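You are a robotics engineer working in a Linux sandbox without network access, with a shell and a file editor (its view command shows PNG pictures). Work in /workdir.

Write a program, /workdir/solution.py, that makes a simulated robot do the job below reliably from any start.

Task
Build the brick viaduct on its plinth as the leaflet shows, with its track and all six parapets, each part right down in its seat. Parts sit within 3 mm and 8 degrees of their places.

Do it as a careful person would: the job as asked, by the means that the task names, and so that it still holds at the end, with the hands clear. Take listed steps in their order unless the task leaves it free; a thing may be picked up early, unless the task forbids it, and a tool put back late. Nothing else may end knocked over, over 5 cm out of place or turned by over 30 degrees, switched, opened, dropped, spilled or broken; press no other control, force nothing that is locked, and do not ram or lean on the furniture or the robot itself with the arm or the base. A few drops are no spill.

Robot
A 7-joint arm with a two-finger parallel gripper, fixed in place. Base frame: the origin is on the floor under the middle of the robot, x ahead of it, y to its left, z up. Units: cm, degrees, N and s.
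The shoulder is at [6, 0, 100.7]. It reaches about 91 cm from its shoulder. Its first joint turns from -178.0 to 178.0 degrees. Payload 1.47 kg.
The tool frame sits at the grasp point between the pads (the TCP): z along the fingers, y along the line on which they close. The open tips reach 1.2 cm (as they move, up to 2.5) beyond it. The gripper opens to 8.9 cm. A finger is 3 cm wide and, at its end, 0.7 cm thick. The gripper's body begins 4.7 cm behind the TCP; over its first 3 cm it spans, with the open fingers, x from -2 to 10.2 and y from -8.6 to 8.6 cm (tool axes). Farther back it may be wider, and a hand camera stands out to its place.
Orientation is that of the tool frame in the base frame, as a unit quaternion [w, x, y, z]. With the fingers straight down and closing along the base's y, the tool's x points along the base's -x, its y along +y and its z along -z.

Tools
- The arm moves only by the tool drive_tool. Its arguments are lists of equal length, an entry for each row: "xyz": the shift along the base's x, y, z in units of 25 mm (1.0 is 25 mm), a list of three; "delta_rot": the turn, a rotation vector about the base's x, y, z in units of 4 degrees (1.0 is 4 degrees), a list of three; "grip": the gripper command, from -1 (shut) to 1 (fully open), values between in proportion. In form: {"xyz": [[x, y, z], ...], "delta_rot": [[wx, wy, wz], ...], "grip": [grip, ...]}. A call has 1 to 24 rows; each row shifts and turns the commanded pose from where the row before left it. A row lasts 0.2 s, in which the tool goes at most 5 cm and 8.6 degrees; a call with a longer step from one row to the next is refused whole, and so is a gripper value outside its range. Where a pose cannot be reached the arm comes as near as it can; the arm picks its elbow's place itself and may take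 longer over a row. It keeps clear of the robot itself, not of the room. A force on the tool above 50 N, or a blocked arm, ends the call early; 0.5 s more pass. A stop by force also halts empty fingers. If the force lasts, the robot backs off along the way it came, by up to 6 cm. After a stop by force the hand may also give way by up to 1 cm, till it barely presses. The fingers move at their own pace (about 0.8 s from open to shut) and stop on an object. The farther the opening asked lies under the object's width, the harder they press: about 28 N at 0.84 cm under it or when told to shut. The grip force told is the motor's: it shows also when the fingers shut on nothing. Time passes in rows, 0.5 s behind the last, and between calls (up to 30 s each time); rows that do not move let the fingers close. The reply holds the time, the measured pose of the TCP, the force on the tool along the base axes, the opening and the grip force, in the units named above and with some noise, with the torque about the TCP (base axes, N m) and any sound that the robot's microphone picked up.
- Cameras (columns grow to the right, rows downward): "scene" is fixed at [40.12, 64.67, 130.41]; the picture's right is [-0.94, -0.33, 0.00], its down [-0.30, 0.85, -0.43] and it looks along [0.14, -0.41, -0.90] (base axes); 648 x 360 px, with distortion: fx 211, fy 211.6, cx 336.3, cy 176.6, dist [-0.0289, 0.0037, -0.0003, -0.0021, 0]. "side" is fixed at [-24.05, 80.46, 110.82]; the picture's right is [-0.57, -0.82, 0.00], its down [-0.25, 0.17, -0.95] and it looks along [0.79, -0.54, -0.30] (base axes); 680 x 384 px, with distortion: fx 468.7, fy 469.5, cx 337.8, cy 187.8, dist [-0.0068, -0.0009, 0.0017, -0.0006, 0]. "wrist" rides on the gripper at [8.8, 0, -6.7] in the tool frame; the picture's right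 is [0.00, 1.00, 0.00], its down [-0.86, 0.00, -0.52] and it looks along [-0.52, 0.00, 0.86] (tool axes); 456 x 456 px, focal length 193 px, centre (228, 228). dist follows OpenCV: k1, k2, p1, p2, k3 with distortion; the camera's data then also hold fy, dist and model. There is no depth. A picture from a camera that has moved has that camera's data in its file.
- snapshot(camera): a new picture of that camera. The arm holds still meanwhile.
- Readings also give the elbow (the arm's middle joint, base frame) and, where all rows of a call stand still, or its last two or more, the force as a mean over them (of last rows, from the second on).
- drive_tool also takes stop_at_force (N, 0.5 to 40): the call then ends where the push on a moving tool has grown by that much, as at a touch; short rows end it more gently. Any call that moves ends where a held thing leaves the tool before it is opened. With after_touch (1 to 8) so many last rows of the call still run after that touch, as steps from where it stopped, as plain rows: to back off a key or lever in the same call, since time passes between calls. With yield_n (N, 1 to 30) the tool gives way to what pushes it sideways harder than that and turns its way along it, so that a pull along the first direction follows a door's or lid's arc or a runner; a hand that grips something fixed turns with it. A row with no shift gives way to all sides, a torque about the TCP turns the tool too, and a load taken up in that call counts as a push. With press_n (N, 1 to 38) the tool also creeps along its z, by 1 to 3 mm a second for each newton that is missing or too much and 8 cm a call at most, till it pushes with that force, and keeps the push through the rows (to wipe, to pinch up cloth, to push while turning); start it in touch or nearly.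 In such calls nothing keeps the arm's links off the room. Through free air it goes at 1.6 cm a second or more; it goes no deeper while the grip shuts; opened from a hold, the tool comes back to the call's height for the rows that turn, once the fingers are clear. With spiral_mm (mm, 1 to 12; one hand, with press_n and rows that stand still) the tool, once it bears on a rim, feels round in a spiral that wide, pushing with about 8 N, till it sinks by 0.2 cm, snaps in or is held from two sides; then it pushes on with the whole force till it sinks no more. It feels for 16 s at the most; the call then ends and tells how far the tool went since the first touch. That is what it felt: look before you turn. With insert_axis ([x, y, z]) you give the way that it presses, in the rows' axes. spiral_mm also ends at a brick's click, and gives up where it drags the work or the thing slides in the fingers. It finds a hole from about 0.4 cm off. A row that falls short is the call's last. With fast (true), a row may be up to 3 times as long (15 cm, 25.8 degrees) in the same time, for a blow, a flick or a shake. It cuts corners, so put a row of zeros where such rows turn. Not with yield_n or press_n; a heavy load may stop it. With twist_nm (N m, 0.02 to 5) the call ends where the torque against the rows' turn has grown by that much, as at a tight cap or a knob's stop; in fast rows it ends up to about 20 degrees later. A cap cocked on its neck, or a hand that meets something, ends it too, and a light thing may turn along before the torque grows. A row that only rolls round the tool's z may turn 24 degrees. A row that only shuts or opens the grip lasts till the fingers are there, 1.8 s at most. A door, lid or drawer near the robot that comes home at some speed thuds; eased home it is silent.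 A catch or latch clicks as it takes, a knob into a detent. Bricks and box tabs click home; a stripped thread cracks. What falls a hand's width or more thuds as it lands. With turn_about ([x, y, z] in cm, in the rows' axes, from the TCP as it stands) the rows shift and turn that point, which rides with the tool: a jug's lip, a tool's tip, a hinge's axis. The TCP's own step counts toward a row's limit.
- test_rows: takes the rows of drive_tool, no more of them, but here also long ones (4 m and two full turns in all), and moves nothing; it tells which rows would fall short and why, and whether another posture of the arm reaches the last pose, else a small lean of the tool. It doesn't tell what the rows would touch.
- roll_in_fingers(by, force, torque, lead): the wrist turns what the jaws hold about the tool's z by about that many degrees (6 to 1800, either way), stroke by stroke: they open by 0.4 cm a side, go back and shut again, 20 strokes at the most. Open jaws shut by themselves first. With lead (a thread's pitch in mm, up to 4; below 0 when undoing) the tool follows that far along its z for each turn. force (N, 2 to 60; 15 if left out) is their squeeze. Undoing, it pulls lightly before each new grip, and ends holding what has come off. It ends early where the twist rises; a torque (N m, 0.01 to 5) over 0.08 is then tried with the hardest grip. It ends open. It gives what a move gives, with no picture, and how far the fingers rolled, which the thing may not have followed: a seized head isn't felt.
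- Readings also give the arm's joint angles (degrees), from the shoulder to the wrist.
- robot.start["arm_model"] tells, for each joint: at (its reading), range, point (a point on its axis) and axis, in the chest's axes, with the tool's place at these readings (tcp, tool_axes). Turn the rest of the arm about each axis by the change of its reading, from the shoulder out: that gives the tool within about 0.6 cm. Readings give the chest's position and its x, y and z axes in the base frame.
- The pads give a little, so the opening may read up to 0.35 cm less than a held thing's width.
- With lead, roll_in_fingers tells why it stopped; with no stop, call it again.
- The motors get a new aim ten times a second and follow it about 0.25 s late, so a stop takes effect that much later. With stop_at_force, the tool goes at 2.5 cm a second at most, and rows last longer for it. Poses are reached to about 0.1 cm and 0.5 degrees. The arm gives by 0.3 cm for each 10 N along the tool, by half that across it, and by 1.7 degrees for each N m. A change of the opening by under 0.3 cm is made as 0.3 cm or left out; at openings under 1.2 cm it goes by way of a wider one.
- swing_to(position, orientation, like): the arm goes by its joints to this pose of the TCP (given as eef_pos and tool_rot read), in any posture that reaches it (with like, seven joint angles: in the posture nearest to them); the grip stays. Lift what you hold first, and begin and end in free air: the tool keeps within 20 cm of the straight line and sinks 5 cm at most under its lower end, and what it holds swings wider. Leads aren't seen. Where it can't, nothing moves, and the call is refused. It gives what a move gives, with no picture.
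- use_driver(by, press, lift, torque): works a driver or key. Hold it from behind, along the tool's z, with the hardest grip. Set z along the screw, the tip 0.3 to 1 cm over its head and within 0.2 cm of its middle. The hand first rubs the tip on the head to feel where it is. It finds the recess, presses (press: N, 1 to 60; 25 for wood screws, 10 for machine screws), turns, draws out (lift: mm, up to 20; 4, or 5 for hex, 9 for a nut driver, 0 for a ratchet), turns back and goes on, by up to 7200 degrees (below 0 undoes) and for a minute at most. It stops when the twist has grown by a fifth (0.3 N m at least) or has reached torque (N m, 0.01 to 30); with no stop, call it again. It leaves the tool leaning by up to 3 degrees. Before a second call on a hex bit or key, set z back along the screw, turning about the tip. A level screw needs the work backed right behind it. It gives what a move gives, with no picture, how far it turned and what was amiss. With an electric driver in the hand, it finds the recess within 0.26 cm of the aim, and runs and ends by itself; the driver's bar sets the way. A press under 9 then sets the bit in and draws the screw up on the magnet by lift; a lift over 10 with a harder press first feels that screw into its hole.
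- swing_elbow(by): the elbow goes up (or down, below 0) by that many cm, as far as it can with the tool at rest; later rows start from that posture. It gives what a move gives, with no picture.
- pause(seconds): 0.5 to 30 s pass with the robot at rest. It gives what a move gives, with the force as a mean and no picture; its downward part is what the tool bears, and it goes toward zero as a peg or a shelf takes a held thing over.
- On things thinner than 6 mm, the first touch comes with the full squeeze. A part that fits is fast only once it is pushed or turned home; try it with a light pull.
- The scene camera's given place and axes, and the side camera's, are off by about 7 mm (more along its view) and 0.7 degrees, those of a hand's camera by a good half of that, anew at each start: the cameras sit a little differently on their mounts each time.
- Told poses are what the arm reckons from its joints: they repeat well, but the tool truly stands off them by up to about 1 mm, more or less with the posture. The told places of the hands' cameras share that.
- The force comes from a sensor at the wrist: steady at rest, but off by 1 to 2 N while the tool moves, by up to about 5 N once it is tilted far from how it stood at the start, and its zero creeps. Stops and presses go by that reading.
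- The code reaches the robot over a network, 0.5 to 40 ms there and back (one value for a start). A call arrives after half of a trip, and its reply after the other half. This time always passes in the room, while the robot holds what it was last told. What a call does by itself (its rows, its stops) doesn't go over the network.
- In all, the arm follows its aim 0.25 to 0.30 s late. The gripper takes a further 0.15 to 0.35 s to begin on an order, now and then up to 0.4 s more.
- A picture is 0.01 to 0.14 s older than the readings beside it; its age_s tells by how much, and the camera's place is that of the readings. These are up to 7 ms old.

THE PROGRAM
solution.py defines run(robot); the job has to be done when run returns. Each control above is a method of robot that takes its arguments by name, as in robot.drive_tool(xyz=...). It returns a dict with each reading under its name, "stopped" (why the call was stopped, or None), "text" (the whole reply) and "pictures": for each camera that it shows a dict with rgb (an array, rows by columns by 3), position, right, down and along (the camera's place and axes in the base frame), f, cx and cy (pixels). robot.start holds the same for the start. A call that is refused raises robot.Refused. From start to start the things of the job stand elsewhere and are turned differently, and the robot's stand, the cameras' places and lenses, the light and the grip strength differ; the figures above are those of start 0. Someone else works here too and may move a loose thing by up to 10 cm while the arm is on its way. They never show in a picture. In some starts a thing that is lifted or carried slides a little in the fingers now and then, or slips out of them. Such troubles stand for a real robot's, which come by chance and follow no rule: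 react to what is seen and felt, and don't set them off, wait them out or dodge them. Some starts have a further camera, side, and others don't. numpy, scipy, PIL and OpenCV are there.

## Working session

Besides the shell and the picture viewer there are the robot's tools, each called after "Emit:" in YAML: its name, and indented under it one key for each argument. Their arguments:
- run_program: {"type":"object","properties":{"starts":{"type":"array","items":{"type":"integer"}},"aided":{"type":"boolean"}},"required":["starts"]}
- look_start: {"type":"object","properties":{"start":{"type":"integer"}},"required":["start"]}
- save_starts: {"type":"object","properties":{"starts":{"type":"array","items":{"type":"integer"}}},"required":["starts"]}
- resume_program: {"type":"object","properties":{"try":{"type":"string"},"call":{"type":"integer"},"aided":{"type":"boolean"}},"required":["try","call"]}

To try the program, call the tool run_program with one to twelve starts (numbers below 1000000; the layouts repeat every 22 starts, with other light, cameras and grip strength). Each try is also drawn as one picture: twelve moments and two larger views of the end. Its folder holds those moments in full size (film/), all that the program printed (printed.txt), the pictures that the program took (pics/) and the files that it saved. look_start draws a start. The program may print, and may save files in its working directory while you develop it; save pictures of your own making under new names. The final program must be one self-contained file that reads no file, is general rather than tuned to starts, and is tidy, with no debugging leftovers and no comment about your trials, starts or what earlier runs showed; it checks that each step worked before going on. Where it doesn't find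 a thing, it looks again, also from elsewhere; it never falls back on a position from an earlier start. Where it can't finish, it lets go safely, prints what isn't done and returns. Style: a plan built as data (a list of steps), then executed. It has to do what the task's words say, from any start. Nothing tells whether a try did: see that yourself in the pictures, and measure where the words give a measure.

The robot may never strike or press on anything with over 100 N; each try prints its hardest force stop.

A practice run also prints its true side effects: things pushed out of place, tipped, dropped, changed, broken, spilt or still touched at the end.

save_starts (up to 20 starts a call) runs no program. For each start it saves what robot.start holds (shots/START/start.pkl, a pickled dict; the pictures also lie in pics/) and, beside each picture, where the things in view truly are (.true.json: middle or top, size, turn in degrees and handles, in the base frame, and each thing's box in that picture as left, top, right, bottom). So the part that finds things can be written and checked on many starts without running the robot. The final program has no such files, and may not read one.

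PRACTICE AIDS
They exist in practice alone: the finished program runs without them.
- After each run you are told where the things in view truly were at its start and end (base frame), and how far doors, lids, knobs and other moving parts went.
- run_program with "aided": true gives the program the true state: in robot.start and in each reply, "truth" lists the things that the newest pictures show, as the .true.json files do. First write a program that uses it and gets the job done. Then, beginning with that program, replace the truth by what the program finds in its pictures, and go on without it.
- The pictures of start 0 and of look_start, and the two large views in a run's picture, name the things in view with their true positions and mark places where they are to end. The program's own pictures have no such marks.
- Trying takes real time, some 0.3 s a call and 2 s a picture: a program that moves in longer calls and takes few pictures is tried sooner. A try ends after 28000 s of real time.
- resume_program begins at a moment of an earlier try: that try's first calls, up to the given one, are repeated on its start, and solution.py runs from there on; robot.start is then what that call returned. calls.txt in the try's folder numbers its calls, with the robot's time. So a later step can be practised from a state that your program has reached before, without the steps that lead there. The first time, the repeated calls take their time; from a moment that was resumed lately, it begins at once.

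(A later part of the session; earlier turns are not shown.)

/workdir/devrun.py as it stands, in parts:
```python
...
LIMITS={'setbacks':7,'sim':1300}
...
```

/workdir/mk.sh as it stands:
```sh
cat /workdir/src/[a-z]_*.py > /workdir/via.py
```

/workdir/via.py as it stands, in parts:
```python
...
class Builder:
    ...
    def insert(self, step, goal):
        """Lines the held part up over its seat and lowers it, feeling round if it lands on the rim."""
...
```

```bash
cd /workdir; cat src/h_plan.py
```

```text
# ------------------------------------------------------------------------------ choosing a grasp

Grasp = namedtuple("Grasp", "pose width square cost")
Transfer = namedtuple("Transfer", "body grasp opening goal seats cost")
Drag = namedtuple("Drag", "body tool move")
STAND_OFF = 4.0
WIDEST = 7.5


def quarter_turns(kind, up):
    """The axes of a part that can come to point up instead of this one, by a quarter turn in the fingers."""
    return [sign * np.cross(axis, up) for axis in np.eye(3)[SHAPES[kind].size < WIDEST] if axis @ up == 0
            for sign in (1, -1)]


@functools.cache
def turns_to_upright(kind, *up):
    reached, turns = [np.array(up)], 0
    while not any(direction[2] == 1 for direction in reached):
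        reached, turns = [after for before in reached for after in quarter_turns(kind, before)], turns + 1
    return turns


def up_axis(body, leave_out=None):
    """The part's own axis, with its sign, that points up the most."""
    up = body.pose[2, :3] * (np.arange(3) != leave_out)
    return np.sign(up) * (np.arange(3) == np.abs(up).argmax())


def length_of(body):
    """The part's longest side as it lies, as a vector."""
    axis = (body.shape.size * (1 - body.pose[2, :3] ** 2)).argmax()
    return body.pose[:3, axis] * body.shape.size[axis]


def pad_contact(shape, tool):
    """Where the pads of a tool at this pose in the part's frame meet it: ends along y, area and middle."""
    points, _, _, area = shape.fine_skin
    x, y, z = apply(invert(tool), points).T
    under = (np.abs(x) < 1.3) & (z < 0) & (z > -2.8)
    if under.sum() < 10:
        return 0.0, 0.0, 0.0, shape.middle
    low, high = y[under].min(), y[under].max()
    sides = under & (y < low + 0.06), under & (y > high - 0.06)
    return low, high, area * min(side.sum() for side in sides), sum(points[side].mean(0) for side in sides) / 2


def grasps_along(shape, axis, up, approach, closing, offsets):
    """Grasps across one axis, over the face that looks along up, at several places and depths."""
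    across = np.eye(3)[axis]
    along, sideways = np.cross(across, up), np.cross(closing, approach)
    height, length = shape.size @ np.abs(up), shape.size @ np.abs(along)
    skew = np.degrees(np.arccos(min(abs(closing @ across), 1)))
    deepest = height - min(0.2, 0.25 * height)
    depths = {min(depth, deepest) for depth in ((0.65, 0.85, 1.1, 1.5) if height < 3 else (1.4, 2.2, 3.2, 4.2))}
    for offset, depth in itertools.product(offsets, sorted(depths)):
        tip = shape.middle + up * (height / 2 - depth + 1.5 * abs(sideways @ up))
        tip += along * (offset * length + (approach @ along) * min(1.2, depth / 2))
        tool = frame(np.column_stack([sideways, closing, approach]), tip)
        low, high, area, middle = pad_contact(shape, tool)
        if area > 0.08 if skew < 1 else np.ptp(pad_contact(shape, tool @ shift(0, 0, -0.15))[:2]) > 0.95 * shape.size[axis]:
            tool = tool @ shift(0, (low + high) / 2, -tip_reach(min(high - low, OPEN)))
            cost = 0.35 * abs((middle - shape.middle) @ along) + 0.7 * (axis != 1)
            cost += 0.8 / depth + (0.7 / np.sqrt(area) if skew < 1 else 1 + (skew / 18) ** 2 + 5 * (height < 1))
            yield from (Grasp(tool @ spin(Z, side), high - low, skew < 1, cost) for side in (0, 180))


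def skew_turns(across, outward):
    """Tool orientations that lean away from the robot: straight outward, or about a level closing line near across."""
    for tilt, roll in itertools.product((0, 7, 15, 25, 35, 45), range(0, 180, 12)):
        yield spin(np.cross(outward, Z), tilt) @ spin(Z, roll) @ spin(X, 180)
    for yaw, tilt in itertools.product((-26, -14, 14, 26), (-32, -20, 20, 32)):
        turn = spin(Z, np.degrees(np.arctan2(across[1], across[0])) + 90 + yaw) @ spin(X, 180) @ spin(Y, tilt)
        if turn[:3, 2] @ outward > 0.1:
            yield turn


def grasps_of(body, outward=None):
    """Ways to hold a part, as tool poses in its frame.

    Square grasps lie flat on two faces. Given the way out from the robot, skew ones are added,
    which keep the tool upright or lean it outward whichever way the part lies.
    """
    grasps = []
    for axis in np.flatnonzero(body.shape.size < WIDEST):
        across = np.eye(3)[axis]
        for quarter, tilt in itertools.product(range(0, 360, 90), (0, 10, -10, 20, -20, 32, -32, 44, -44)):
            up = apply(spin(across, quarter), np.roll(across, 1)).round()
            approach = apply(spin(across, tilt), -up)
            if abs(body.pose[2, axis]) < 0.72 and body.pose[2, :3] @ approach < -0.3:
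                grasps += grasps_along(body.shape, axis, up, approach, across, (0, 0.18, -0.18, 0.33, -0.33))
        for turn in skew_turns(body.pose[:3, axis], outward) if outward is not None else ():
            _, closing, approach = (invert(body.pose) @ turn)[:3, :3].T
            if 0.66 < abs(closing[axis]) < 0.995:
                grasps += grasps_along(body.shape, axis, up_axis(body, axis), approach, closing, (0, 0.25, -0.25))
    return grasps


def slant_cost(tool):
    return (tilt_of(-tool[:3, 2]) / 35) ** 2


def way_in(tool):
    """Poses that the hand passes on its way to a grasp and away from it."""
    way = [tool @ shift(0, 0, -back) for back in (0, STAND_OFF / 2, STAND_OFF)]
    return np.array(way + [shift(0, 0, rise) @ pose for pose in (way[0], way[-1]) for rise in (3, 7)])


def rights(transfer):
    """Whether a transfer brings its part nearer to upright."""
    before, after = (up_axis(transfer.body.at(pose)) for pose in (transfer.body.pose, transfer.goal))
    return turns_to_upright(transfer.body.kind, *after) < turns_to_upright(transfer.body.kind, *before)


class Planner:
    """Chooses how to take a part and where to put it: in its seat if it can, else nearer to that."""

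    def __init__(self, world, heeds_loose=True):
        self.world, self.arm, self.heeds_loose = world, world.hand.arm, heeds_loose
        self.failed = []

    def obstacles(self, body):
        return self.world.obstacles(without=[body] if self.heeds_loose else self.world.loose)

    def bearing(self, pose):
        return unit((pose[:3, 3] - self.arm.points[0]) * (1, 1, 0))

    def reach(self, point):
        return np.linalg.norm((point - self.arm.points[0])[:2])

    def failures_at(self, body):
        return [pose for pose in self.failed if np.linalg.norm(pose[:3, 3] - body.middle) < body.shape.size.max() / 2 + 2]

    def forget(self, body):
        here = self.failures_at(body)
        self.failed = [pose for pose in self.failed if not any(pose is other for other in here)]

    def reach_cost(self, tool, obstacles, lift):
        """The cost of a pose and of the ways to it and from it, or None."""
        angles = self.arm.solve(tool)
        if angles is None or any(self.arm.solve(pose, angles) is None
                                 for pose in (tool @ shift(0, 0, -STAND_OFF), shift(0, 0, lift) @ tool)):
            return None
        return self.arm.strain(angles) if clearance(self.arm.forearm(angles), obstacles) > 1 else None

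    def room(self, tool, width, obstacles, sides):
        """The widest of the openings that leaves the hand room on its way in, and a cost for tightness."""
        if clearance(solids(hand_boxes(max(width + 2 * sides[-1], 1.3), width), tool), obstacles, 0.2) < 0.1:
            return None, None
        way = way_in(tool)
        for side in sides:
            opening = max(width + 2 * side, 1.3)
            gap = clearance(solids(hand_boxes(opening, width), way), obstacles, 0.5)
            if gap > 0.1 and opening < OPEN:
                return opening, 1.5 * (0.5 - gap) + 0.8 * (sides[0] - side)
        return None, None

    def picks(self, body, grasps, obstacles, extra_cost=lambda grasp: 0):
        """The grasps that can be had on the part as it lies, cheapest first, with opening and cost."""
        own, beyond_reach = body.solids(), set()
        costs = [grasp.cost + slant_cost(body.pose @ grasp.pose) + extra_cost(grasp) for grasp in grasps]
        for index in np.argsort(costs):
            if np.isinf(costs[index]):
                return
            grasp = grasps[index]
            tool = body.pose @ grasp.pose
            if (spot := tuple(np.round(np.r_[tool[:3, 3] / 0.7, 10 * tool[:3, :2].ravel()]))) in beyond_reach:
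                continue
            opening, tightness = self.room(tool, grasp.width, obstacles, (0.9, 0.6, 0.35))
            if not opening or clearance(solids(hand_boxes(grasp.width + 0.4 if grasp.square else opening), tool), own) < 0.1:
                continue
            if (strain := self.reach_cost(tool, obstacles, 5)) is not None:
                again = sum(abs(tool[:3, 1] @ pose[:3, 1]) ** 4 * (1 + (np.abs(tool - pose).max() < 0.6)) / 2
                            for pose in self.failures_at(body))
                yield grasp, opening, costs[index], tightness + strain + 2.5 * again
            else:
                beyond_reach.add(spot)

    def to_seat(self, body, seat, proud):
        """The best transfer of a part into its seat, where it may be let go that much proud."""
        obstacles, best = self.obstacles(body), None
        goals = [way.pose for way in body.at(seat).ways_round()]

        def at_seat(grasp):
            tool = seat @ grasp.pose
            return slant_cost(tool) if grasp.square and tilt_of(-tool[:3, 2]) < 40 else np.inf

        for grasp, opening, base, extra in self.picks(body, grasps_of(body), obstacles, at_seat):
            if best and base > best.cost:
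                break
            for goal in goals:
                tool = shift(0, 0, proud) @ goal @ grasp.pose
                release, tightness = self.room(tool, grasp.width, obstacles, (0.4,))
                if release and (strain := self.reach_cost(tool, obstacles, 7)) is not None:
                    roll = np.linalg.norm(turn_between(body.pose, goal)) / 400
                    if not best or base + extra + tightness + strain + roll < best.cost:
                        best = Transfer(body, grasp, opening, goal, True, base + extra + tightness + strain + roll)
        return best

    def free_spots(self, body, avoid=()):
        """Roomy places on the board at a handy reach, clear of the points to avoid."""
        obstacles, spots = self.obstacles(body)[len(SURROUNDINGS):], []
        for x, y in itertools.product(range(-39, 40, 3), np.arange(-17, 9, 2.5)):
            place = self.world.site @ shift(x, y, 0)
            gaps = [clearance(solids(np.array([[(-0.1, -0.1, low), (0.1, 0.1, 15)]]), place), obstacles, enough)
                    for low, enough in ((0.1, 8), (3, 14))]
            if gaps[0] > 3 and all(np.linalg.norm((place[:3, 3] - point)[:2]) > 15 for point in avoid):
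                rim = max(6 - min(BOARD_X[1] - abs(x), y - BOARD_Y[0], BOARD_Y[1] - y), 0)
                way = np.linalg.norm(place[:3, 3] - body.middle)
                spots.append((abs(self.reach(place[:3, 3]) - 52) / 4 - sum(gaps) + way / 40 + 2 * rim, place))
        chosen = []
        for _, place in sorted(spots, key=lambda spot: spot[0]):
            if len(chosen) < 12 and all(np.linalg.norm((place - other)[:3, 3]) > 5.5 for other in chosen):
                chosen.append(place)
        return chosen

    def rests(self, body, grasp):
        """The ways to stand a part held so, cheapest first; one that is not nearer to upright is dear."""
        now = turns_to_upright(body.kind, *up_axis(body))
        hand = apply(grasp.pose, box_corners(hand_boxes(grasp.width + 1.2, grasp.width))) - body.shape.middle
        ways = [(9 * (now > 0) + 1.5, frame(body.pose[:3, :3]))]
        for up in np.vstack([np.eye(3), -np.eye(3)]):
            if (turns_to_upright(body.kind, *up) < max(now, 1) and up @ grasp.pose[:3, 2] < -0.25
                    and (hand @ up).min() > 0.1 - body.shape.size @ np.abs(up) / 2):
                ways.append((0, aligning(up, Z)))
        return sorted(((cost + 0.6 * slant_cost(turn @ grasp.pose), turn) for cost, turn in ways), key=lambda way: way[0])

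    def can_go_on(self, body, obstacles):
        """Whether a part that is stood so is upright, or can be taken for its next quarter turn."""
        up = up_axis(body)
        now = turns_to_upright(body.kind, *up)
        for after in quarter_turns(body.kind, up):
            across = np.cross(up, after)
            if turns_to_upright(body.kind, *after) < now:
                tip = body.shape.middle + (up + after) * (body.shape.size / 2 - 0.3)
                tool = body.pose @ frame(np.column_stack([unit(up - after), across, -unit(up + after)]), tip)
                width = body.shape.size @ np.abs(across)
                for pose in (tool @ spin(Z, side) @ shift(0, 0, -tip_reach(width)) for side in (0, 180)):
                    if self.room(pose, width, obstacles, (0.6,))[0] and self.reach_cost(pose, obstacles, 5) is not None:
                        return True
        return now == 0

    def overhang(self, body):
        """How far a thin part that stands on its end would reach past the board's long edges if it fell over."""
        thin, height = body.shape.size.argmin(), body.shape.size @ np.abs(up_axis(body))
        if height < 10 * body.shape.size[thin]:
            return 0
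        ends = apply(invert(self.world.site), body.middle + np.outer((-1, 1), 1.3 * height * body.pose[:3, thin]))
        return max(BOARD_Y[0] - ends[:, 1].min(), ends[:, 1].max() - BOARD_Y[1], 0)

    def place_for(self, body, grasp, spots, limit=np.inf):
        """The cost and the pose of the best place on the board for a part held so, or None."""
        obstacles, best = self.obstacles(body), None
        for (base, turn), (rank, spot), yaw in itertools.product(
                self.rests(body, grasp), enumerate(spots), range(0, 360, 30)):
            if base + 0.2 * rank > limit - 0.3:
                continue
            stood = body.at(spot @ spin(Z, yaw) @ turn @ shift(-body.shape.middle))
            stood = stood.at(shift(0, 0, spot[2, 3] - stood.bottom) @ stood.pose)
            if self.elbow_room(stood, obstacles) < 1.5:
                continue
            tool = stood.pose @ grasp.pose
            release, tightness = self.room(tool, grasp.width, obstacles, (0.6,))
            if release and (strain := self.reach_cost(tool, obstacles, 4)) is not None:
                cost = base + 0.2 * rank + tightness + strain + 0.5 * abs(self.bearing(tool) @ tool[:3, 1])
                cost += self.overhang(stood)
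                if cost < limit:
                    cost += 4 * (not self.can_go_on(stood, obstacles)) + 0.3 * RANDOM.random()
                if cost < limit:
                    limit, best = cost, (cost, stood.pose)
        return best

    def to_board(self, body, avoid=()):
        """The best transfer to a free place on the board."""
        spots, best, tried = self.free_spots(body, avoid), None, Counter()
        for grasp, opening, base, extra in self.picks(body, grasps_of(body, self.bearing(body.pose)), self.obstacles(body),
                                                      lambda grasp: self.rests(body, grasp)[0][0]):
            if (best and base > best.cost - 0.5) or tried.total() > 30:
                break
            if tried[turn := tuple(grasp.pose[:3, :3].round(1).ravel())] < 2:
                tried[turn] += 1
                taking = base + extra - self.rests(body, grasp)[0][0]
                if place := self.place_for(body, grasp, spots, best.cost - taking if best else np.inf):
                    best = Transfer(body, grasp, opening, place[1], False, taking + place[0])
        return best

    def laid_flat(self, body):
        """The part set flat on the board or on the table, or None if it would lie across an edge."""
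        x, y, _ = apply(invert(self.world.site) @ body.pose, box_corners(body.shape.hull)).T
        on_board = (np.abs(x) < BOARD_X[1]) & (y > BOARD_Y[0]) & (y < BOARD_Y[1])
        if on_board.any() != on_board.all() or y.min() < TABLE_FRONT + 0.8 or np.abs(x).max() > 54:
            return None
        return levelled(body, self.world.site[2, 3] - BOARD_THICKNESS * (not on_board.all()))

    def elbow_room(self, body, obstacles):
        """How much free ground a part would have round it if it lay flat where it is, up to 4 cm."""
        if (flat := self.laid_flat(body)) is None:
            return -np.inf
        on_board = flat.bottom > self.world.site[2, 3] - 0.1
        return clearance(flat.hull(), np.delete(obstacles, [0, 1] if on_board else [1], 0), 4) - 3 * (not on_board)

    def pushers(self, point, length):
        """Poses of the shut hand with its lowest spot at the point, square to a length; upright ones first."""
        tips = box_corners(finger_boxes(0)[:2]).reshape(-1, 3)
        heading = np.degrees(np.arctan2(length[1], length[0]))
        leans = [np.eye(4)] + [spin(apply(spin(Z, heading + way), X), tilt)
                               for tilt in (12, 24, 38) for way in range(0, 360, 90)]
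        for lean, roll in itertools.product(leans, (0, 180, 90, 270)):
            turn = lean @ spin(Z, heading + roll) @ spin(X, 180)
            points = apply(turn, tips)
            yield shift(point - points[points[:, 2] < points[:, 2].min() + 0.2].mean(0)) @ turn

    def can_push(self, obstacles, *poses):
        return (clearance(solids(hand_boxes(0), poses), obstacles, 0.1) > 0.05
                and self.reach_cost(poses[-1], obstacles, 4) is not None)

    def slides(self, body, obstacles):
        """The straight moves that are open to a part and better its place, the best first."""
        def free(move):
            return clearance(body.at(shift(move + 0.2 * Z) @ body.pose).hull(), obstacles, 0.0)

        def cost(move):
            moved = body.at(shift(move) @ body.pose)
            room = self.elbow_room(moved, obstacles) + clearance(moved.hull(), self.world.leaflet.solids(), 4)
            return 0.3 * max(self.reach(moved.middle) - 64, 0) - room

        options, jammed, now = [], free(0 * Z) - 0.05, cost(0 * Z)
        for heading in range(0, 360, 15):
            direction = apply(spin(Z, heading), self.world.site[:3, 0])
            for move in itertools.takewhile(lambda move: free(move) > jammed, np.outer(np.arange(1.5, 38, 1.5), direction)):
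                if cost(move) < now - 0.3:
                    options.append((cost(move) + 0.06 * np.linalg.norm(move) + 0.3 * RANDOM.random(), move))
        moves = []
        for _, move in sorted(options, key=lambda option: option[0]):
            if len(moves) < 16 and all(np.linalg.norm(move - other) > 2 for other in moves):
                moves.append(move)
        return moves

    def to_shove(self, body):
        """A push from behind the upper end of a part that leans lengthwise, to make it drop flat."""
        length = length_of(body)
        if abs(unit(length)[2]) < 0.07:
            return None
        length *= -np.sign(length[2])
        ahead, obstacles = unit(length * (1, 1, 0)), self.world.obstacles()
        corners = apply(body.pose, box_corners(body.shape.hull))
        end = corners[(corners - body.middle) @ length < 0]
        for back in (1.5, 2.3):
            for tool in self.pushers(np.r_[end[:, :2].mean(0), end[:, 2].min() + 0.35] - back * ahead, length):
                move = (back + 2) * ahead
                if (self.can_push(obstacles, shift(0, 0, 8) @ tool, shift(0, 0, 3) @ tool, tool)
                        and self.can_push(self.obstacles(body), *between(tool, shift(move) @ tool, 2.0))):
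                    return Drag(body, tool, move)
        return None

    def to_drag(self, body):
        """A drag with the shut hand that takes a hemmed-in part to where it can be grasped, or nearer to that."""
        if shove := self.to_shove(body):
            return shove
        obstacles, length, fallback = self.obstacles(body), length_of(body), None
        top = body.middle + Z * (body.shape.size @ np.abs(up_axis(body))) / 2
        tools = [tool for offset in (0, 0.35, -0.35) for tool in self.pushers(top + offset * length, length)
                 if self.can_push(obstacles, shift(0, 0, 8) @ tool, shift(0, 0, 3) @ tool, tool)]
        grasps = grasps_of(levelled(body, 0))
        for move in self.slides(body, obstacles) if tools else ():
            for tool in tools:
                if self.can_push(obstacles, *between(tool, shift(move) @ tool, 2.0)):
                    if any(self.picks(self.laid_flat(body.at(shift(move) @ body.pose)), grasps, obstacles)):
                        return Drag(body, tool, move)
                    fallback = fallback or Drag(body, tool, move)
                    break
        return fallback

    def aside(self, body, avoid):
        """A move that takes a part out of the way."""
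        return self.to_board(body, avoid) or self.to_drag(body)

    def unblock(self, body, seat, proud, liftable):
        """A move for a loose neighbour that is in the way of the transfer that the part needs, or None."""
        alone = Planner(self.world, heeds_loose=False)
        wish = alone.to_seat(body, seat, proud) or alone.to_board(body)
        if wish is None or (liftable and not wish.seats and not rights(wish)):
            return None
        ways = [way_in(pose @ wish.grasp.pose) for pose in [body.pose] * (not (liftable and wish.seats)) + [wish.goal] * wish.seats]
        swept = solids(hand_boxes(wish.opening, wish.grasp.width), np.concatenate(ways))
        for other in sorted(self.world.loose, key=lambda other: clearance(swept, other.hull())):
            if other is not body and clearance(swept, other.hull()) < 0.2:
                if move := self.aside(other, [body.middle, seat[:3, 3]]):
                    return move
        return None

    def easiest(self, kind, seat, proud):
        """The loose part of that kind to take next."""
        def effort(body):
            direct = self.to_seat(body, seat, proud)
            return direct.cost if direct else 20 + self.reach(body.middle) + 30 * len(self.failures_at(body))
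        return min((body for body in self.world.loose if body.kind == kind), key=effort)

    def choose(self, body, seat, proud):
        """Straight into the seat; else a stop on the board, a neighbour out of the way, or a drag."""
        if len(self.failures_at(body)) % 4 == 3 and (drag := self.to_drag(body)):
            self.failed.append(drag.tool)
            return drag
        direct = self.to_seat(body, seat, proud)
        if direct and direct.cost < 6:
            return direct
        staged = self.to_board(body)
        if direct:
            return staged if staged and staged.cost + 4 < direct.cost else direct
        if staged and rights(staged):
            return staged
        return self.unblock(body, seat, proud, staged is not None) or staged or self.to_drag(body)
```

```bash
cd /workdir; cat src/i_build.py; cat exp3.py
```

```text
# ------------------------------------------------------------------------------------ the plan

Step = namedtuple("Step", "name kind place rests_on beside")
SPANS = {"left": -9.0, "middle": 0.0, "right": 9.0}
LEGS = ["left abutment", "left pier", "right pier", "right abutment"]

PLAN = [
    Step("left abutment", "abutment", shift(-14.5, 0, 1.4), [], []),
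    Step("right abutment", "abutment", shift(14.5, 0, 1.4) @ spin(Z, 180), [], []),
    Step("left pier", "pier", shift(-4.5, 0, 1.4), [], []),
    Step("right pier", "pier", shift(4.5, 0, 1.4), [], []),
    *(Step(f"{span} arch", "arch", shift(x, 0, 7.55), LEGS[i:i + 2], []) for i, (span, x) in enumerate(SPANS.items())),
    Step("middle deck", "deck", shift(0, 0, 11.95), ["middle arch"], []),
    Step("left deck", "deck", shift(-9.04, 0, 11.95), ["left arch"], ["middle deck"]),
    Step("right deck", "deck", shift(9.04, 0, 11.95), ["right arch"], ["middle deck"]),
    Step("left track", "track", shift(-6.8, 0, 12.9), ["left deck", "middle deck"], []),
    Step("right track", "track", shift(6.8, 0, 12.9), ["right deck", "middle deck"], ["left track"]),
    *(Step(f"{side} {span} parapet", "parapet", shift(x, y, 12.75), [f"{span} deck"], [])
      for side, y in (("far", 2.3), ("near", -2.3)) for span, x in SPANS.items()),
]
PLACES = {step.name: step.place for step in PLAN}

# Offsets to try, in turn, when a part lands on its seat's rim or on a neighbour's end.
ALONG_FIRST = [(0, 0), (0, 0), (-0.15, 0), (0.15, 0), (0, 0.12), (0, -0.12), (-0.3, 0), (0.3, 0), (0, 0.24), (0, -0.24)]
ACROSS_FIRST = [(0, 0), (0, 0), (0, 0.12), (0, -0.12), (0.15, 0), (-0.15, 0), (0, 0.24), (0, -0.24)]
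END_PROBES = np.array([(0, 0), (0, 0), (0.13, 0), (-0.13, 0), (0.26, 0), (-0.26, 0)])

# Per kind: the height over its seat from which it is lined up, how proud the fingers may have to let it go,
# how high it stands on the seat's rim, the height above which it has landed on a neighbour's end instead,
# the rim probes, whether it is swept off the rim between the open fingers, and where along it it is pressed home.
Fit = namedtuple("Fit", "hover proud rim end_stop probes swept presses")
FITS = {
    "abutment": Fit(1.8, 0, 0.7, np.inf, ALONG_FIRST, False, (-0.5,)),
    "pier": Fit(1.8, 0, 0.7, np.inf, ALONG_FIRST, False, (0,)),
    "arch": Fit(6.2, 0, 0.6, np.inf, ALONG_FIRST, False, (0,)),
    "deck": Fit(2.0, 0, 0.4, 0.6, ACROSS_FIRST, False, (0,)),
    "track": Fit(2.0, 0.25, 0.38, 0.47, ACROSS_FIRST, True, (-4.5, 4.5)),
    "parapet": Fit(2.4, 0, 0.38, 0.8, ACROSS_FIRST, False, (-2.6, 2.6)),
}
DOWN = 0.15
TRIES_PER_STEP = 20
ROUNDS = 3


# --------------------------------------------------------------------------------- doing the job

class Builder:
    def __init__(self, robot):
        self.hand = Hand(robot)
        self.world = World(self.hand, PLAN)
        self.planner = Planner(self.world)
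        self.pressed_in_vain = set()

    def seat_of(self, step, view=None):
        """Where the step's part belongs, going by its neighbours, as seen in this view if one is given."""
        world, seats = self.world, []
        guides = [(world.seated[name], PLACES[name]) for name in step.rests_on + step.beside if name in world.seated]
        for guide, place in guides or [(Body(PLINTH, world.site), np.eye(4))]:
            if view:
                others = [body for body in world.fixed() + [self.hand.load] if body.distance(guide) > 1e-6]
                guide = fit_edges(guide, [view], others, (0.1, 0.1, 0.005, 0.02, 0.02, 0.4), radii=(2.5, 2, 1.5))[0]
            seats += [pose @ invert(place) @ step.place for pose in (guide.pose, guide.pose @ spin(Z, 180))
                      if pose[:3, 0] @ (world.site @ place)[:3, 0] > 0]
        seat = world.site @ step.place
        move = np.mean([(other - seat)[:3, 3] for other in seats], 0) * (0.8, 0.8, 0)
        return shift(move) @ seat @ spin(Z, np.mean([turn_between(seat, other)[2] for other in seats]))

    def check_hold(self, view, skew=False):
        """Finds how the held part sits in the fingers: it may have slid down or swivelled between the pads."""
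        hand, world = self.hand, self.world
        load, axes = hand.held.at(view.tool @ hand.held.pose), view.tool[:3, :3]
        known = world.fixed() + world.loose
        evidence = Evidence(world, [view], known, grounded=False)
        pads, down = apply(view.tool, 2 * Z), axes[2, 1] * axes[:, 1] - Z
        poses = np.array([[shift(drop * down) @ about(pads, spin(axes[:, 1], swivel)) @ load.pose
                           for drop in np.arange(0, 2.5, 0.15)] for swivel in range(-12, 13, 3)])
        scores = evidence.score(load, poses.reshape(-1, 4, 4)).reshape(poses.shape[:2])
        starts = [(load, (0.12, 0.06, 0.05, 0.3, 0.5, 0.4), 0.1)]
        starts += [(load.at(poses[row, scores[row].argmax()]), (0.1, 0.06, 0.12, 0.3, 1.5, 0.4), -0.045 * abs(row - 4))
                   for row in {4, *np.argsort(-scores.max(1))[:3]}]
        starts += [(start, (0.5, 0.2, 0.5, 6, 8, 6), 0.07)
                   for start in ([load, evidence.search(load, reach=0.5, rounds=9)] if skew else [])]
        fits = []
        for start, slack, bonus in starts:
            seen, support = fit_edges(start, [view], known, slack, axes, (2.5, 2, 1.5, 1.5))
            fits.append((support + bonus + 0.3 * evidence.quality(seen)[0], support, seen))
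        _, support, seen = max(fits, key=lambda fit: fit[0])
        if DEBUG: DEBUG('hold', hand.held, load.at(invert(view.tool) @ seen.pose), [round(f[0],2) for f in fits]+[support])
        if support > 0.4:
            hand.held = seen.at(invert(view.tool) @ seen.pose)

    def sight(self, body):
        """A last look at a part from where the hand is about to go down on it."""
        view = self.hand.look(self.world.mount)
        others = self.world.fixed() + [other for other in self.world.loose if other is not body]
        seen, support = fit_edges(body, [view], others, (0.15, 0.15, 0.02, 0.3, 0.3, 1), radii=(3, 2, 1.5))
        if DEBUG: DEBUG('sight', body, seen, support)
        if support < 0.4 and len(view.edges_of(body, others)[0]) > 25:
            raise Setback(f"a {body.kind} is not where it was", body)
        return seen if support > 0.5 else body

    def take(self, transfer):
        hand, world, grasp = self.hand, self.world, transfer.grasp
        self.planner.failed.append(transfer.body.pose @ grasp.pose)
        hand.grip(transfer.opening)
        hand.travel(transfer.body.pose @ grasp.pose @ shift(0, 0, -STAND_OFF), world.obstacles())
        body = self.sight(transfer.body)
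        tool = body.pose @ grasp.pose
        hand.centre_on(tool @ shift(0, 0, -STAND_OFF))
        end, thin = hand.aim @ shift(0, 0, STAND_OFF), body.middle[2] - body.bottom < 0.5
        if hand.drive(shift(0, 0, 0.4 * thin) @ end, step=0.4, touch=5):
            if np.linalg.norm((hand.pose - tool)[:3, 3]) > 0.3:
                raise Setback(f"the fingers met something on the way to a {body.kind}", transfer.body)
            hand.drive(hand.aim @ shift(0, 0, -0.12))
        elif thin:
            body = self.gauge(body, end, world.obstacles(without=[transfer.body]))
        least = grasp.width if grasp.square else body.shape.size[np.abs(grasp.pose[:3, 1]).argmax()]
        hand.grip(least - 1.3)
        width = hand.reading["width"]
        if not max(least - 0.45, 0.25) < width < grasp.width + 0.3 or hand.reading["grip_force"] < 8:
            raise Setback(f"the fingers missed a {body.kind}", transfer.body)
        held = invert(hand.pose) @ body.pose
        if grasp.square or width < least + 0.03:
            closing = held[:3, np.abs(held[1, :3]).argmax()]
            held = about(apply(held, body.shape.middle), aligning(closing * np.sign(closing[1]), Y)) @ held
            held[1, 3] -= np.mean(pad_contact(body.shape, invert(held) @ shift(0, 0, tip_reach(width)))[:2])
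        world.loose.remove(transfer.body)
        hand.held = body.at(held)
        if hand.nudge(0, 0, 1.5, step=0.4, touch=20):
            world.loose.append(self.let_go(0.4))
            raise Setback(f"a {body.kind} does not come free", world.loose[-1])
        self.planner.forget(transfer.body)

    def gauge(self, body, tool, obstacles):
        """Brings the open fingers to a thin part at a height that is taken from the ground beside it."""
        hand, rise = self.hand, 0.0
        if clearance(hand.solids(shift(0, 0, -1.2) @ tool), obstacles) < 0:
            rise = hand.feel(obstacles)
            if DEBUG: DEBUG('gauge', round(rise, 2))
        rise = rise if abs(rise) < 0.4 else 0.0
        hand.drive(shift(0, 0, rise) @ tool, step=0.4)
        return body.at(shift(0, 0, rise) @ body.pose)

    def let_go(self, side, sweep=False):
        """Opens a little and draws back; returns the part where it was left.

        With sweep, the open fingers first push it to and fro, so that it drops off its seat's rim.
        """
        hand = self.hand
        body = hand.load
        hand.grip(max(hand.reading["width"] + 0.1 + 2 * side, 1.3))
        if sweep:
            low = shift(0, 0, -0.2) @ hand.aim
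            hand.drive(*(low @ shift(0, y, 0) for y in (0, side + 0.22, -side - 0.2, side + 0.05, 0)), step=0.15)
        hand.drive(hand.aim @ shift(0, 0, -STAND_OFF), step=1.0)
        return body

    def put_down_here(self):
        """Lowers the held part onto whatever is under it, and lets go."""
        self.hand.feel(self.world.obstacles(), beyond=3.0)
        self.world.loose.append(self.let_go(0.6))

    def stand(self, wish=None, skew=False):
        """Stands the held part on the board, at the wished place if it can, and looks how it has come to rest."""
        hand, world = self.hand, self.world
        hand.drive(*(pose for pose, _ in hand.arm.rise(hand.aim, hand.angles, hand.aim[2, 3] + 2)))
        self.check_hold(hand.look(world.mount), skew)
        grasp = Grasp(invert(hand.held.pose), hand.reading["width"], True, 0)
        spots = self.planner.free_spots(hand.load)
        if wish is not None:
            spots.insert(0, shift(*(wish.middle - world.site[:3, 3]) * (1, 1, 0)) @ world.site)
        place = self.planner.place_for(hand.load, grasp, spots)
        if place is None:
            self.put_down_here()
            raise Setback("there is no good place to put a part down", world.loose[-1])
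        goal = place[1]
        hand.travel(shift(0, 0, 3) @ goal @ invert(hand.held.pose), world.obstacles())
        self.check_hold(hand.look(world.mount))
        hand.drive(shift(0, 0, 2.5) @ goal @ invert(hand.held.pose), step=0.4, touch=3)
        rise = hand.feel(world.obstacles(), beyond=1.0)
        if DEBUG: DEBUG('stand', hand.load, round(rise, 2))
        body = self.let_go(0.6)
        world.loose.append(levelled(body, world.site[2, 3]))
        world.inspect(world.loose[-1])

    def insert(self, step, goal):
        """Lines the held part up over its seat and lowers it, feeling round if it lands on the rim."""
        hand, world, fit = self.hand, self.world, FITS[step.kind]
        flip = spin(Z, 180 * (goal[:3, 0] @ self.seat_of(step)[:3, 0] < 0))
        hand.travel(shift(0, 0, fit.hover) @ goal @ invert(hand.held.pose), world.obstacles())
        rims, on_end = [], 0
        while len(rims) < len(fit.probes) and on_end < len(END_PROBES):
            view = hand.look(world.mount)
            self.check_hold(view)
            seat = self.seat_of(step, view)
            tool = seat @ shift(*END_PROBES[on_end] + fit.probes[len(rims)], 0) @ flip @ invert(hand.held.pose)
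            hover = shift(0, 0, fit.hover) @ tool
            if np.linalg.norm(turn_between(hand.aim, tool)) > 15 or clearance(hand.solids(hover), world.obstacles()) < -0.3:
                break
            hand.centre_on(hover)
            gap = hand.sink_to(tool[2, 3])
            if DEBUG: DEBUG('insert', step, [on_end, len(rims)], gap, '', seat)
            sunk = gap < 0.6 * fit.rim or (len(rims) > 1 and gap < np.median(rims[-3:]) - 0.8 * fit.rim)
            if sunk or (fit.swept and gap < fit.end_stop):
                return self.let_go(0.4, sweep=not sunk)
            if gap > fit.end_stop:
                on_end += 1
            else:
                rims.append(gap)
            hand.nudge(0, 0, hover[2, 3] - hand.aim[2, 3], step=1.0)
        raise Setback(f"the {step.name} does not go into its seat", part(step.kind, goal))

    def touch_top(self, body, along, obstacles):
        """Presses on a part with the shut fingers, which stay there; tells how much higher it is than thought."""
        hand = self.hand
        top = apply(body.pose, body.shape.hull[1] * Z + along * X)
        lengthwise = body.pose[:3, 0] * (1, 1, 0) * np.sign(body.pose[:3, 0] @ hand.aim[:3, 0])
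        above = shift(top + (1.3 + tip_reach(0)) * Z) @ frame(np.column_stack(
            [unit(lengthwise), np.cross(-Z, unit(lengthwise)), -Z]))
        if np.linalg.norm(turn_between(hand.aim, above)) < 45 and np.linalg.norm((above - hand.aim)[:3, 3]) < 10:
            hand.drive(shift(0, 0, max(above[2, 3] - hand.aim[2, 3], 0)) @ hand.aim, above, step=2.0)
        else:
            hand.travel(above, obstacles)
        hand.grip(0)
        return hand.feel(obstacles)

    def press(self, body, along, obstacles):
        """Presses a part down and, if it stands a little proud, rubs it to and fro till it sinks in."""
        hand = self.hand
        rise = self.touch_top(body, along, obstacles)
        if DOWN < rise < 0.9:
            if DEBUG: DEBUG('rub', round(rise, 2))
            rubs = [(0, 0), (0, 0.3), (0, -0.3), (0, 0), (0.3, 0), (-0.3, 0), (0, 0)]
            hand.drive(*(hand.aim @ shift(*rub, 0.12) for rub in rubs), step=0.15)
            hand.nudge(0, 0, 0.6)
            rise = hand.feel(obstacles)
        return rise

    def press_home(self, step, body):
        """Presses on a part in its seat; tells how much higher it stands at each place that it is pressed on."""
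        obstacles = np.concatenate([self.world.obstacles(), body.solids()])
        rises = [self.press(body, along, obstacles) for along in FITS[step.kind].presses]
        self.hand.nudge(0, 0, 3)
        if DEBUG: DEBUG('judge', step, body, 0, rises)
        return np.array(rises)

    def verify(self, step, body):
        """Makes sure that a part in its seat is right down; if not, it counts as loose."""
        world, rises = self.world, self.press_home(step, body)
        world.seated.pop(step.name, None)
        world.doubted.discard(step.name)
        if np.abs(rises).max() > DOWN:
            world.loose.append(body.at(shift(0, 0, max(rises.mean(), 0)) @ body.pose))
            self.pressed_in_vain.add(step.name)
            raise Setback(f"the {step.name} is not down in its seat", world.loose[-1])
        world.seated[step.name] = body

    def as_seated(self, step, body):
        """A part that has been let go in its seat, where the hand camera now shows it."""
        hand, world = self.hand, self.world
        body = levelled(body, (world.site @ step.place)[2, 3])
        return fit_edges(body, [hand.look(world.mount)], world.fixed(), (0.1, 0.1, 0.005, 0.02, 0.02, 0.5),
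                         radii=(2.5, 2, 1.5))[0]

    def verify_doubted(self):
        """Presses once more what may have been hit or has not shown, once nothing can be lying on it."""
        world = self.world
        if not world.missing() and not any(map(world.is_at_viaduct, world.loose)):
            for step in world.top_steps():
                if step.name in world.doubted:
                    self.verify(step, world.seated[step.name])

    def drag(self, body, tool, move):
        """Presses the shut fingers on a part and slides it along."""
        hand, world = self.hand, self.world
        hand.grip(0)
        hand.travel(shift(0, 0, 3) @ tool, world.obstacles())
        if np.isfinite(hand.feel(world.obstacles(), beyond=1.0)):
            hand.nudge(0, 0, -0.2)
            world.loose.remove(body)
            body = body.at(shift(hand.wipe(move, 6)) @ body.pose)
            world.loose.append(body)
        world.inspect(body)

    def carry_out(self, move, step):
        if isinstance(move, Drag):
            self.drag(*move)
            return
        self.take(move)
        if move.seats:
            self.verify(step, self.as_seated(step, self.insert(step, move.goal)))
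        else:
            self.stand(move.body.at(move.goal), skew=not move.grasp.square)

    def advance(self, step, attempt):
        """Moves one part: into the step's seat, or else to where that is easier."""
        world, planner, proud = self.world, self.planner, FITS[step.kind].proud
        seat = part(step.kind, self.seat_of(step))
        above = seat.at(shift(0, 0, 0.5) @ seat.pose).hull()
        in_the_way = [body for body in world.loose if clearance(body.solids(), above) < 0]
        if not in_the_way and step.kind in world.missing() and np.abs(self.press_home(step, seat)).max() < DOWN:
            world.seated[step.name] = seat
            return
        if not in_the_way and not any(body.kind == step.kind for body in world.loose):
            raise Setback(f"no {step.kind} is in sight")
        body = in_the_way[0] if in_the_way else planner.easiest(step.kind, seat.pose, proud)
        if (body.kind == step.kind and step.name not in self.pressed_in_vain and tilt_of(body.pose[:3, 2]) < 7
                and min(map(body.distance, seat.ways_round())) < 0.9):
            world.loose.remove(body)
            self.verify(step, self.as_seated(step, body))
            return
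        self.pressed_in_vain.discard(step.name)
        if body.pose[2, 2] < 0.9999 and body not in world.fresh and not (body := world.inspect(body, 50 * attempt)):
            return
        move = planner.choose(body, seat.pose, proud) if body.kind == step.kind else planner.aside(body, [seat.middle])
        if DEBUG: DEBUG('plan', step, body, move)
        if move is None:
            planner.failed.append(shift(body.middle))
            raise Setback(f"the {body.kind} can be neither grasped nor pushed", body)
        self.carry_out(move, step)

    def recover(self, setback, attempt):
        """Frees the hand, and looks for whatever has gone astray."""
        hand, world = self.hand, self.world
        if hand.held is not None:
            self.stand()
        else:
            hand.grip(max(hand.reading["width"] + 1.2 * (hand.reading["grip_force"] > 5), hand.order))
            with contextlib.suppress(Setback):
                hand.drive(hand.aim @ shift(0, 0, -STAND_OFF), step=1.0)
        if setback.body is not None:
            if world.is_at_viaduct(setback.body):
                world.doubted |= set(world.seated)
            world.inspect(setback.body, 50 * attempt)
        for look in (world.survey, world.look_over):
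            if world.missing():
                look(turn=25 * attempt)

    def carefully(self, action, attempt):
        """Does an action, and clears up after it if it goes wrong; tells whether it went well."""
        try:
            action()
            return True
        except Setback as first:
            setback = first
        for retry in range(3):
            print(setback)
            try:
                self.recover(setback, attempt + retry)
                break
            except Setback as further:
                setback = further
        if self.hand.held is not None:
            self.put_down_here()
        return False

    def check_over(self, attempt):
        """Looks the viaduct over, and presses what is then in doubt."""
        self.world.look_over(turn=30 * attempt)
        self.verify_doubted()

    def explore(self):
        """Finds the board and the parts, from other viewpoints if that goes wrong."""
        for attempt in range(ROUNDS - 1):
            try:
                return self.world.explore(turn=20 * attempt)
            except Setback as setback:
                print(setback)
                self.withdraw()
        return self.world.explore(turn=-20)

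    def build(self):
        """Works through the plan, and again through whatever a check then finds amiss."""
        world, tries = self.world, Counter()
        self.explore()
        for attempt in range(ROUNDS):
            while step := next((step for step in world.open_steps() if tries[step.name] < TRIES_PER_STEP), None):
                self.carefully(lambda: self.advance(step, tries[step.name]), tries[step.name])
                self.carefully(self.verify_doubted, tries[step.name])
                tries[step.name] += 1 if any(body.kind == step.kind for body in world.loose) else 5
            if self.carefully(lambda: self.check_over(attempt), attempt) and not world.open_steps():
                return
            tries = Counter({name: min(count, TRIES_PER_STEP - 4) for name, count in tries.items()})

    def withdraw(self):
        """Lets go of whatever is held, and lifts the open hand clear."""
        hand = self.hand
        if hand.held is not None:
            self.put_down_here()
        hand.drive(*(pose for pose, _ in hand.arm.rise(hand.aim, hand.angles, hand.robot.start["eef_pos"][2])))
        hand.grip(OPEN)


def run(robot):
    builder = Builder(robot)
    for action in (builder.build, builder.withdraw):
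        try:
            action()
        except (Setback, robot.Refused) as trouble:
            print(f"given up: {trouble}")
    left = [step.name for step in PLAN if step.name not in builder.world.seated]
    print("not done: " + ", ".join(left) if left else "the viaduct is built")
"""recovery practice: parts are let fall on their way"""
import numpy as np
def main(via,rec,chance,most=6):
    g=np.random.default_rng(int(abs(rec.start['eef_pos'][0]*100+rec.start['eef_pos'][1]*7+rec.start['pictures']['wrist']['rgb'].sum())))
    swing=via.Hand._swing; drops=[]
    def sw(self,arc,angles):
        if self.held is None or len(drops)>=most or g.random()>chance.get(self.held.kind,0)*0.5**drops.count(self.held.kind): return swing(self,arc,angles)
        drops.append(self.held.kind); way=[self.aim]
        for p in arc[1:]: way+=via.between(way[-1],p,3.5)[1:]
        share=0 if g.random()<0.25 else min(g.uniform(0,1.2),1); k=max(int(share*(len(way)-1))-1,0); end=min(k+3,len(way)-1) if share else 0
        if k>18: self.drive(*way[1:k-17],step=3.6); way=way[k-18:]; end-=k-18; k=18
        rows=[(b[:3,3]-a[:3,3],via.turn_between(a,b)) for a,b in zip(way[:end],way[1:end+1])]+[(np.zeros(3),np.zeros(3))]*3
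        wide=min(self.reading['width']+0.8,8.89); grips=[self.order]*k+[wide]*(len(rows)-k)
        self.reading=self.robot.drive_tool(xyz=[list(m/2.5) for m,_ in rows],delta_rot=[list(t/4) for _,t in rows],grip=[2*x/8.89-1 for x in grips])
        self.order=wide; self.aim=self.pose; lost,self.held=self.load,None; rec.note('DROP',lost.kind,round(share,2))
        raise via.Setback('a %s has left the fingers'%lost.kind,lost)
    via.Hand._swing=sw; via.run(rec)
```

```bash
cd /workdir; cp -r src src_v5; sh mk.sh; cat > solution.py <<'E'
import sys; sys.path.insert(0,'/workdir')
import devrun
devrun.LIMITS.update(setbacks=14,sim=2200)
def run(robot): devrun.run(robot)
E
cat dq.sh dg.sh; ls runs | tail -8; df -h /workdir | tail -1
```

```text
#!/bin/sh
./dg.sh "$1" $2 $3 | grep -v "insert.*gap -\?0.[01]\| judge.*\[-\?0.0[0-9]*\(,-\?0.0[0-9]*\)\?\]\|seat cost [012]\|insert \[0,0\]\| stand .* -\?0.0"
#!/bin/sh
# compact diag: dg.sh run [from] [to]
for d in /workdir/runs/$1; do echo "== $d"; awk -v f=${2:-0} -v t=${3:-99999} '$1>=f && $1<=t' $d/diag.txt | grep -v "confirm\| seen \|REFUSED swing\| gauge -\?0.0" | grep -v "hold \[-\?0.0[0-9]*, -\?0.0[0-9]*, -\?0.0[0-9]*\] \[-\?0\.[0-9], -\?0\.[0-9], -\?0\.[0-9]\]" | grep -v "sight \[.*\] 0\.[5-9]" | sed 's/, /,/g; s/  */ /g; s/PLAN [a-z ]* \([a-z]*(\)/P \1/; s/\(\.[0-9]\)[0-9]\([, ]\)\(.*t[0-9]*)\)/\1\2\3/' | cut -c1-125; done
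024_start110
024_start111
024_start119
024_start123
025_start11
025_start16
025_start5
025_start7
/dev/vda        252G  5.8G   76G   8% /
```

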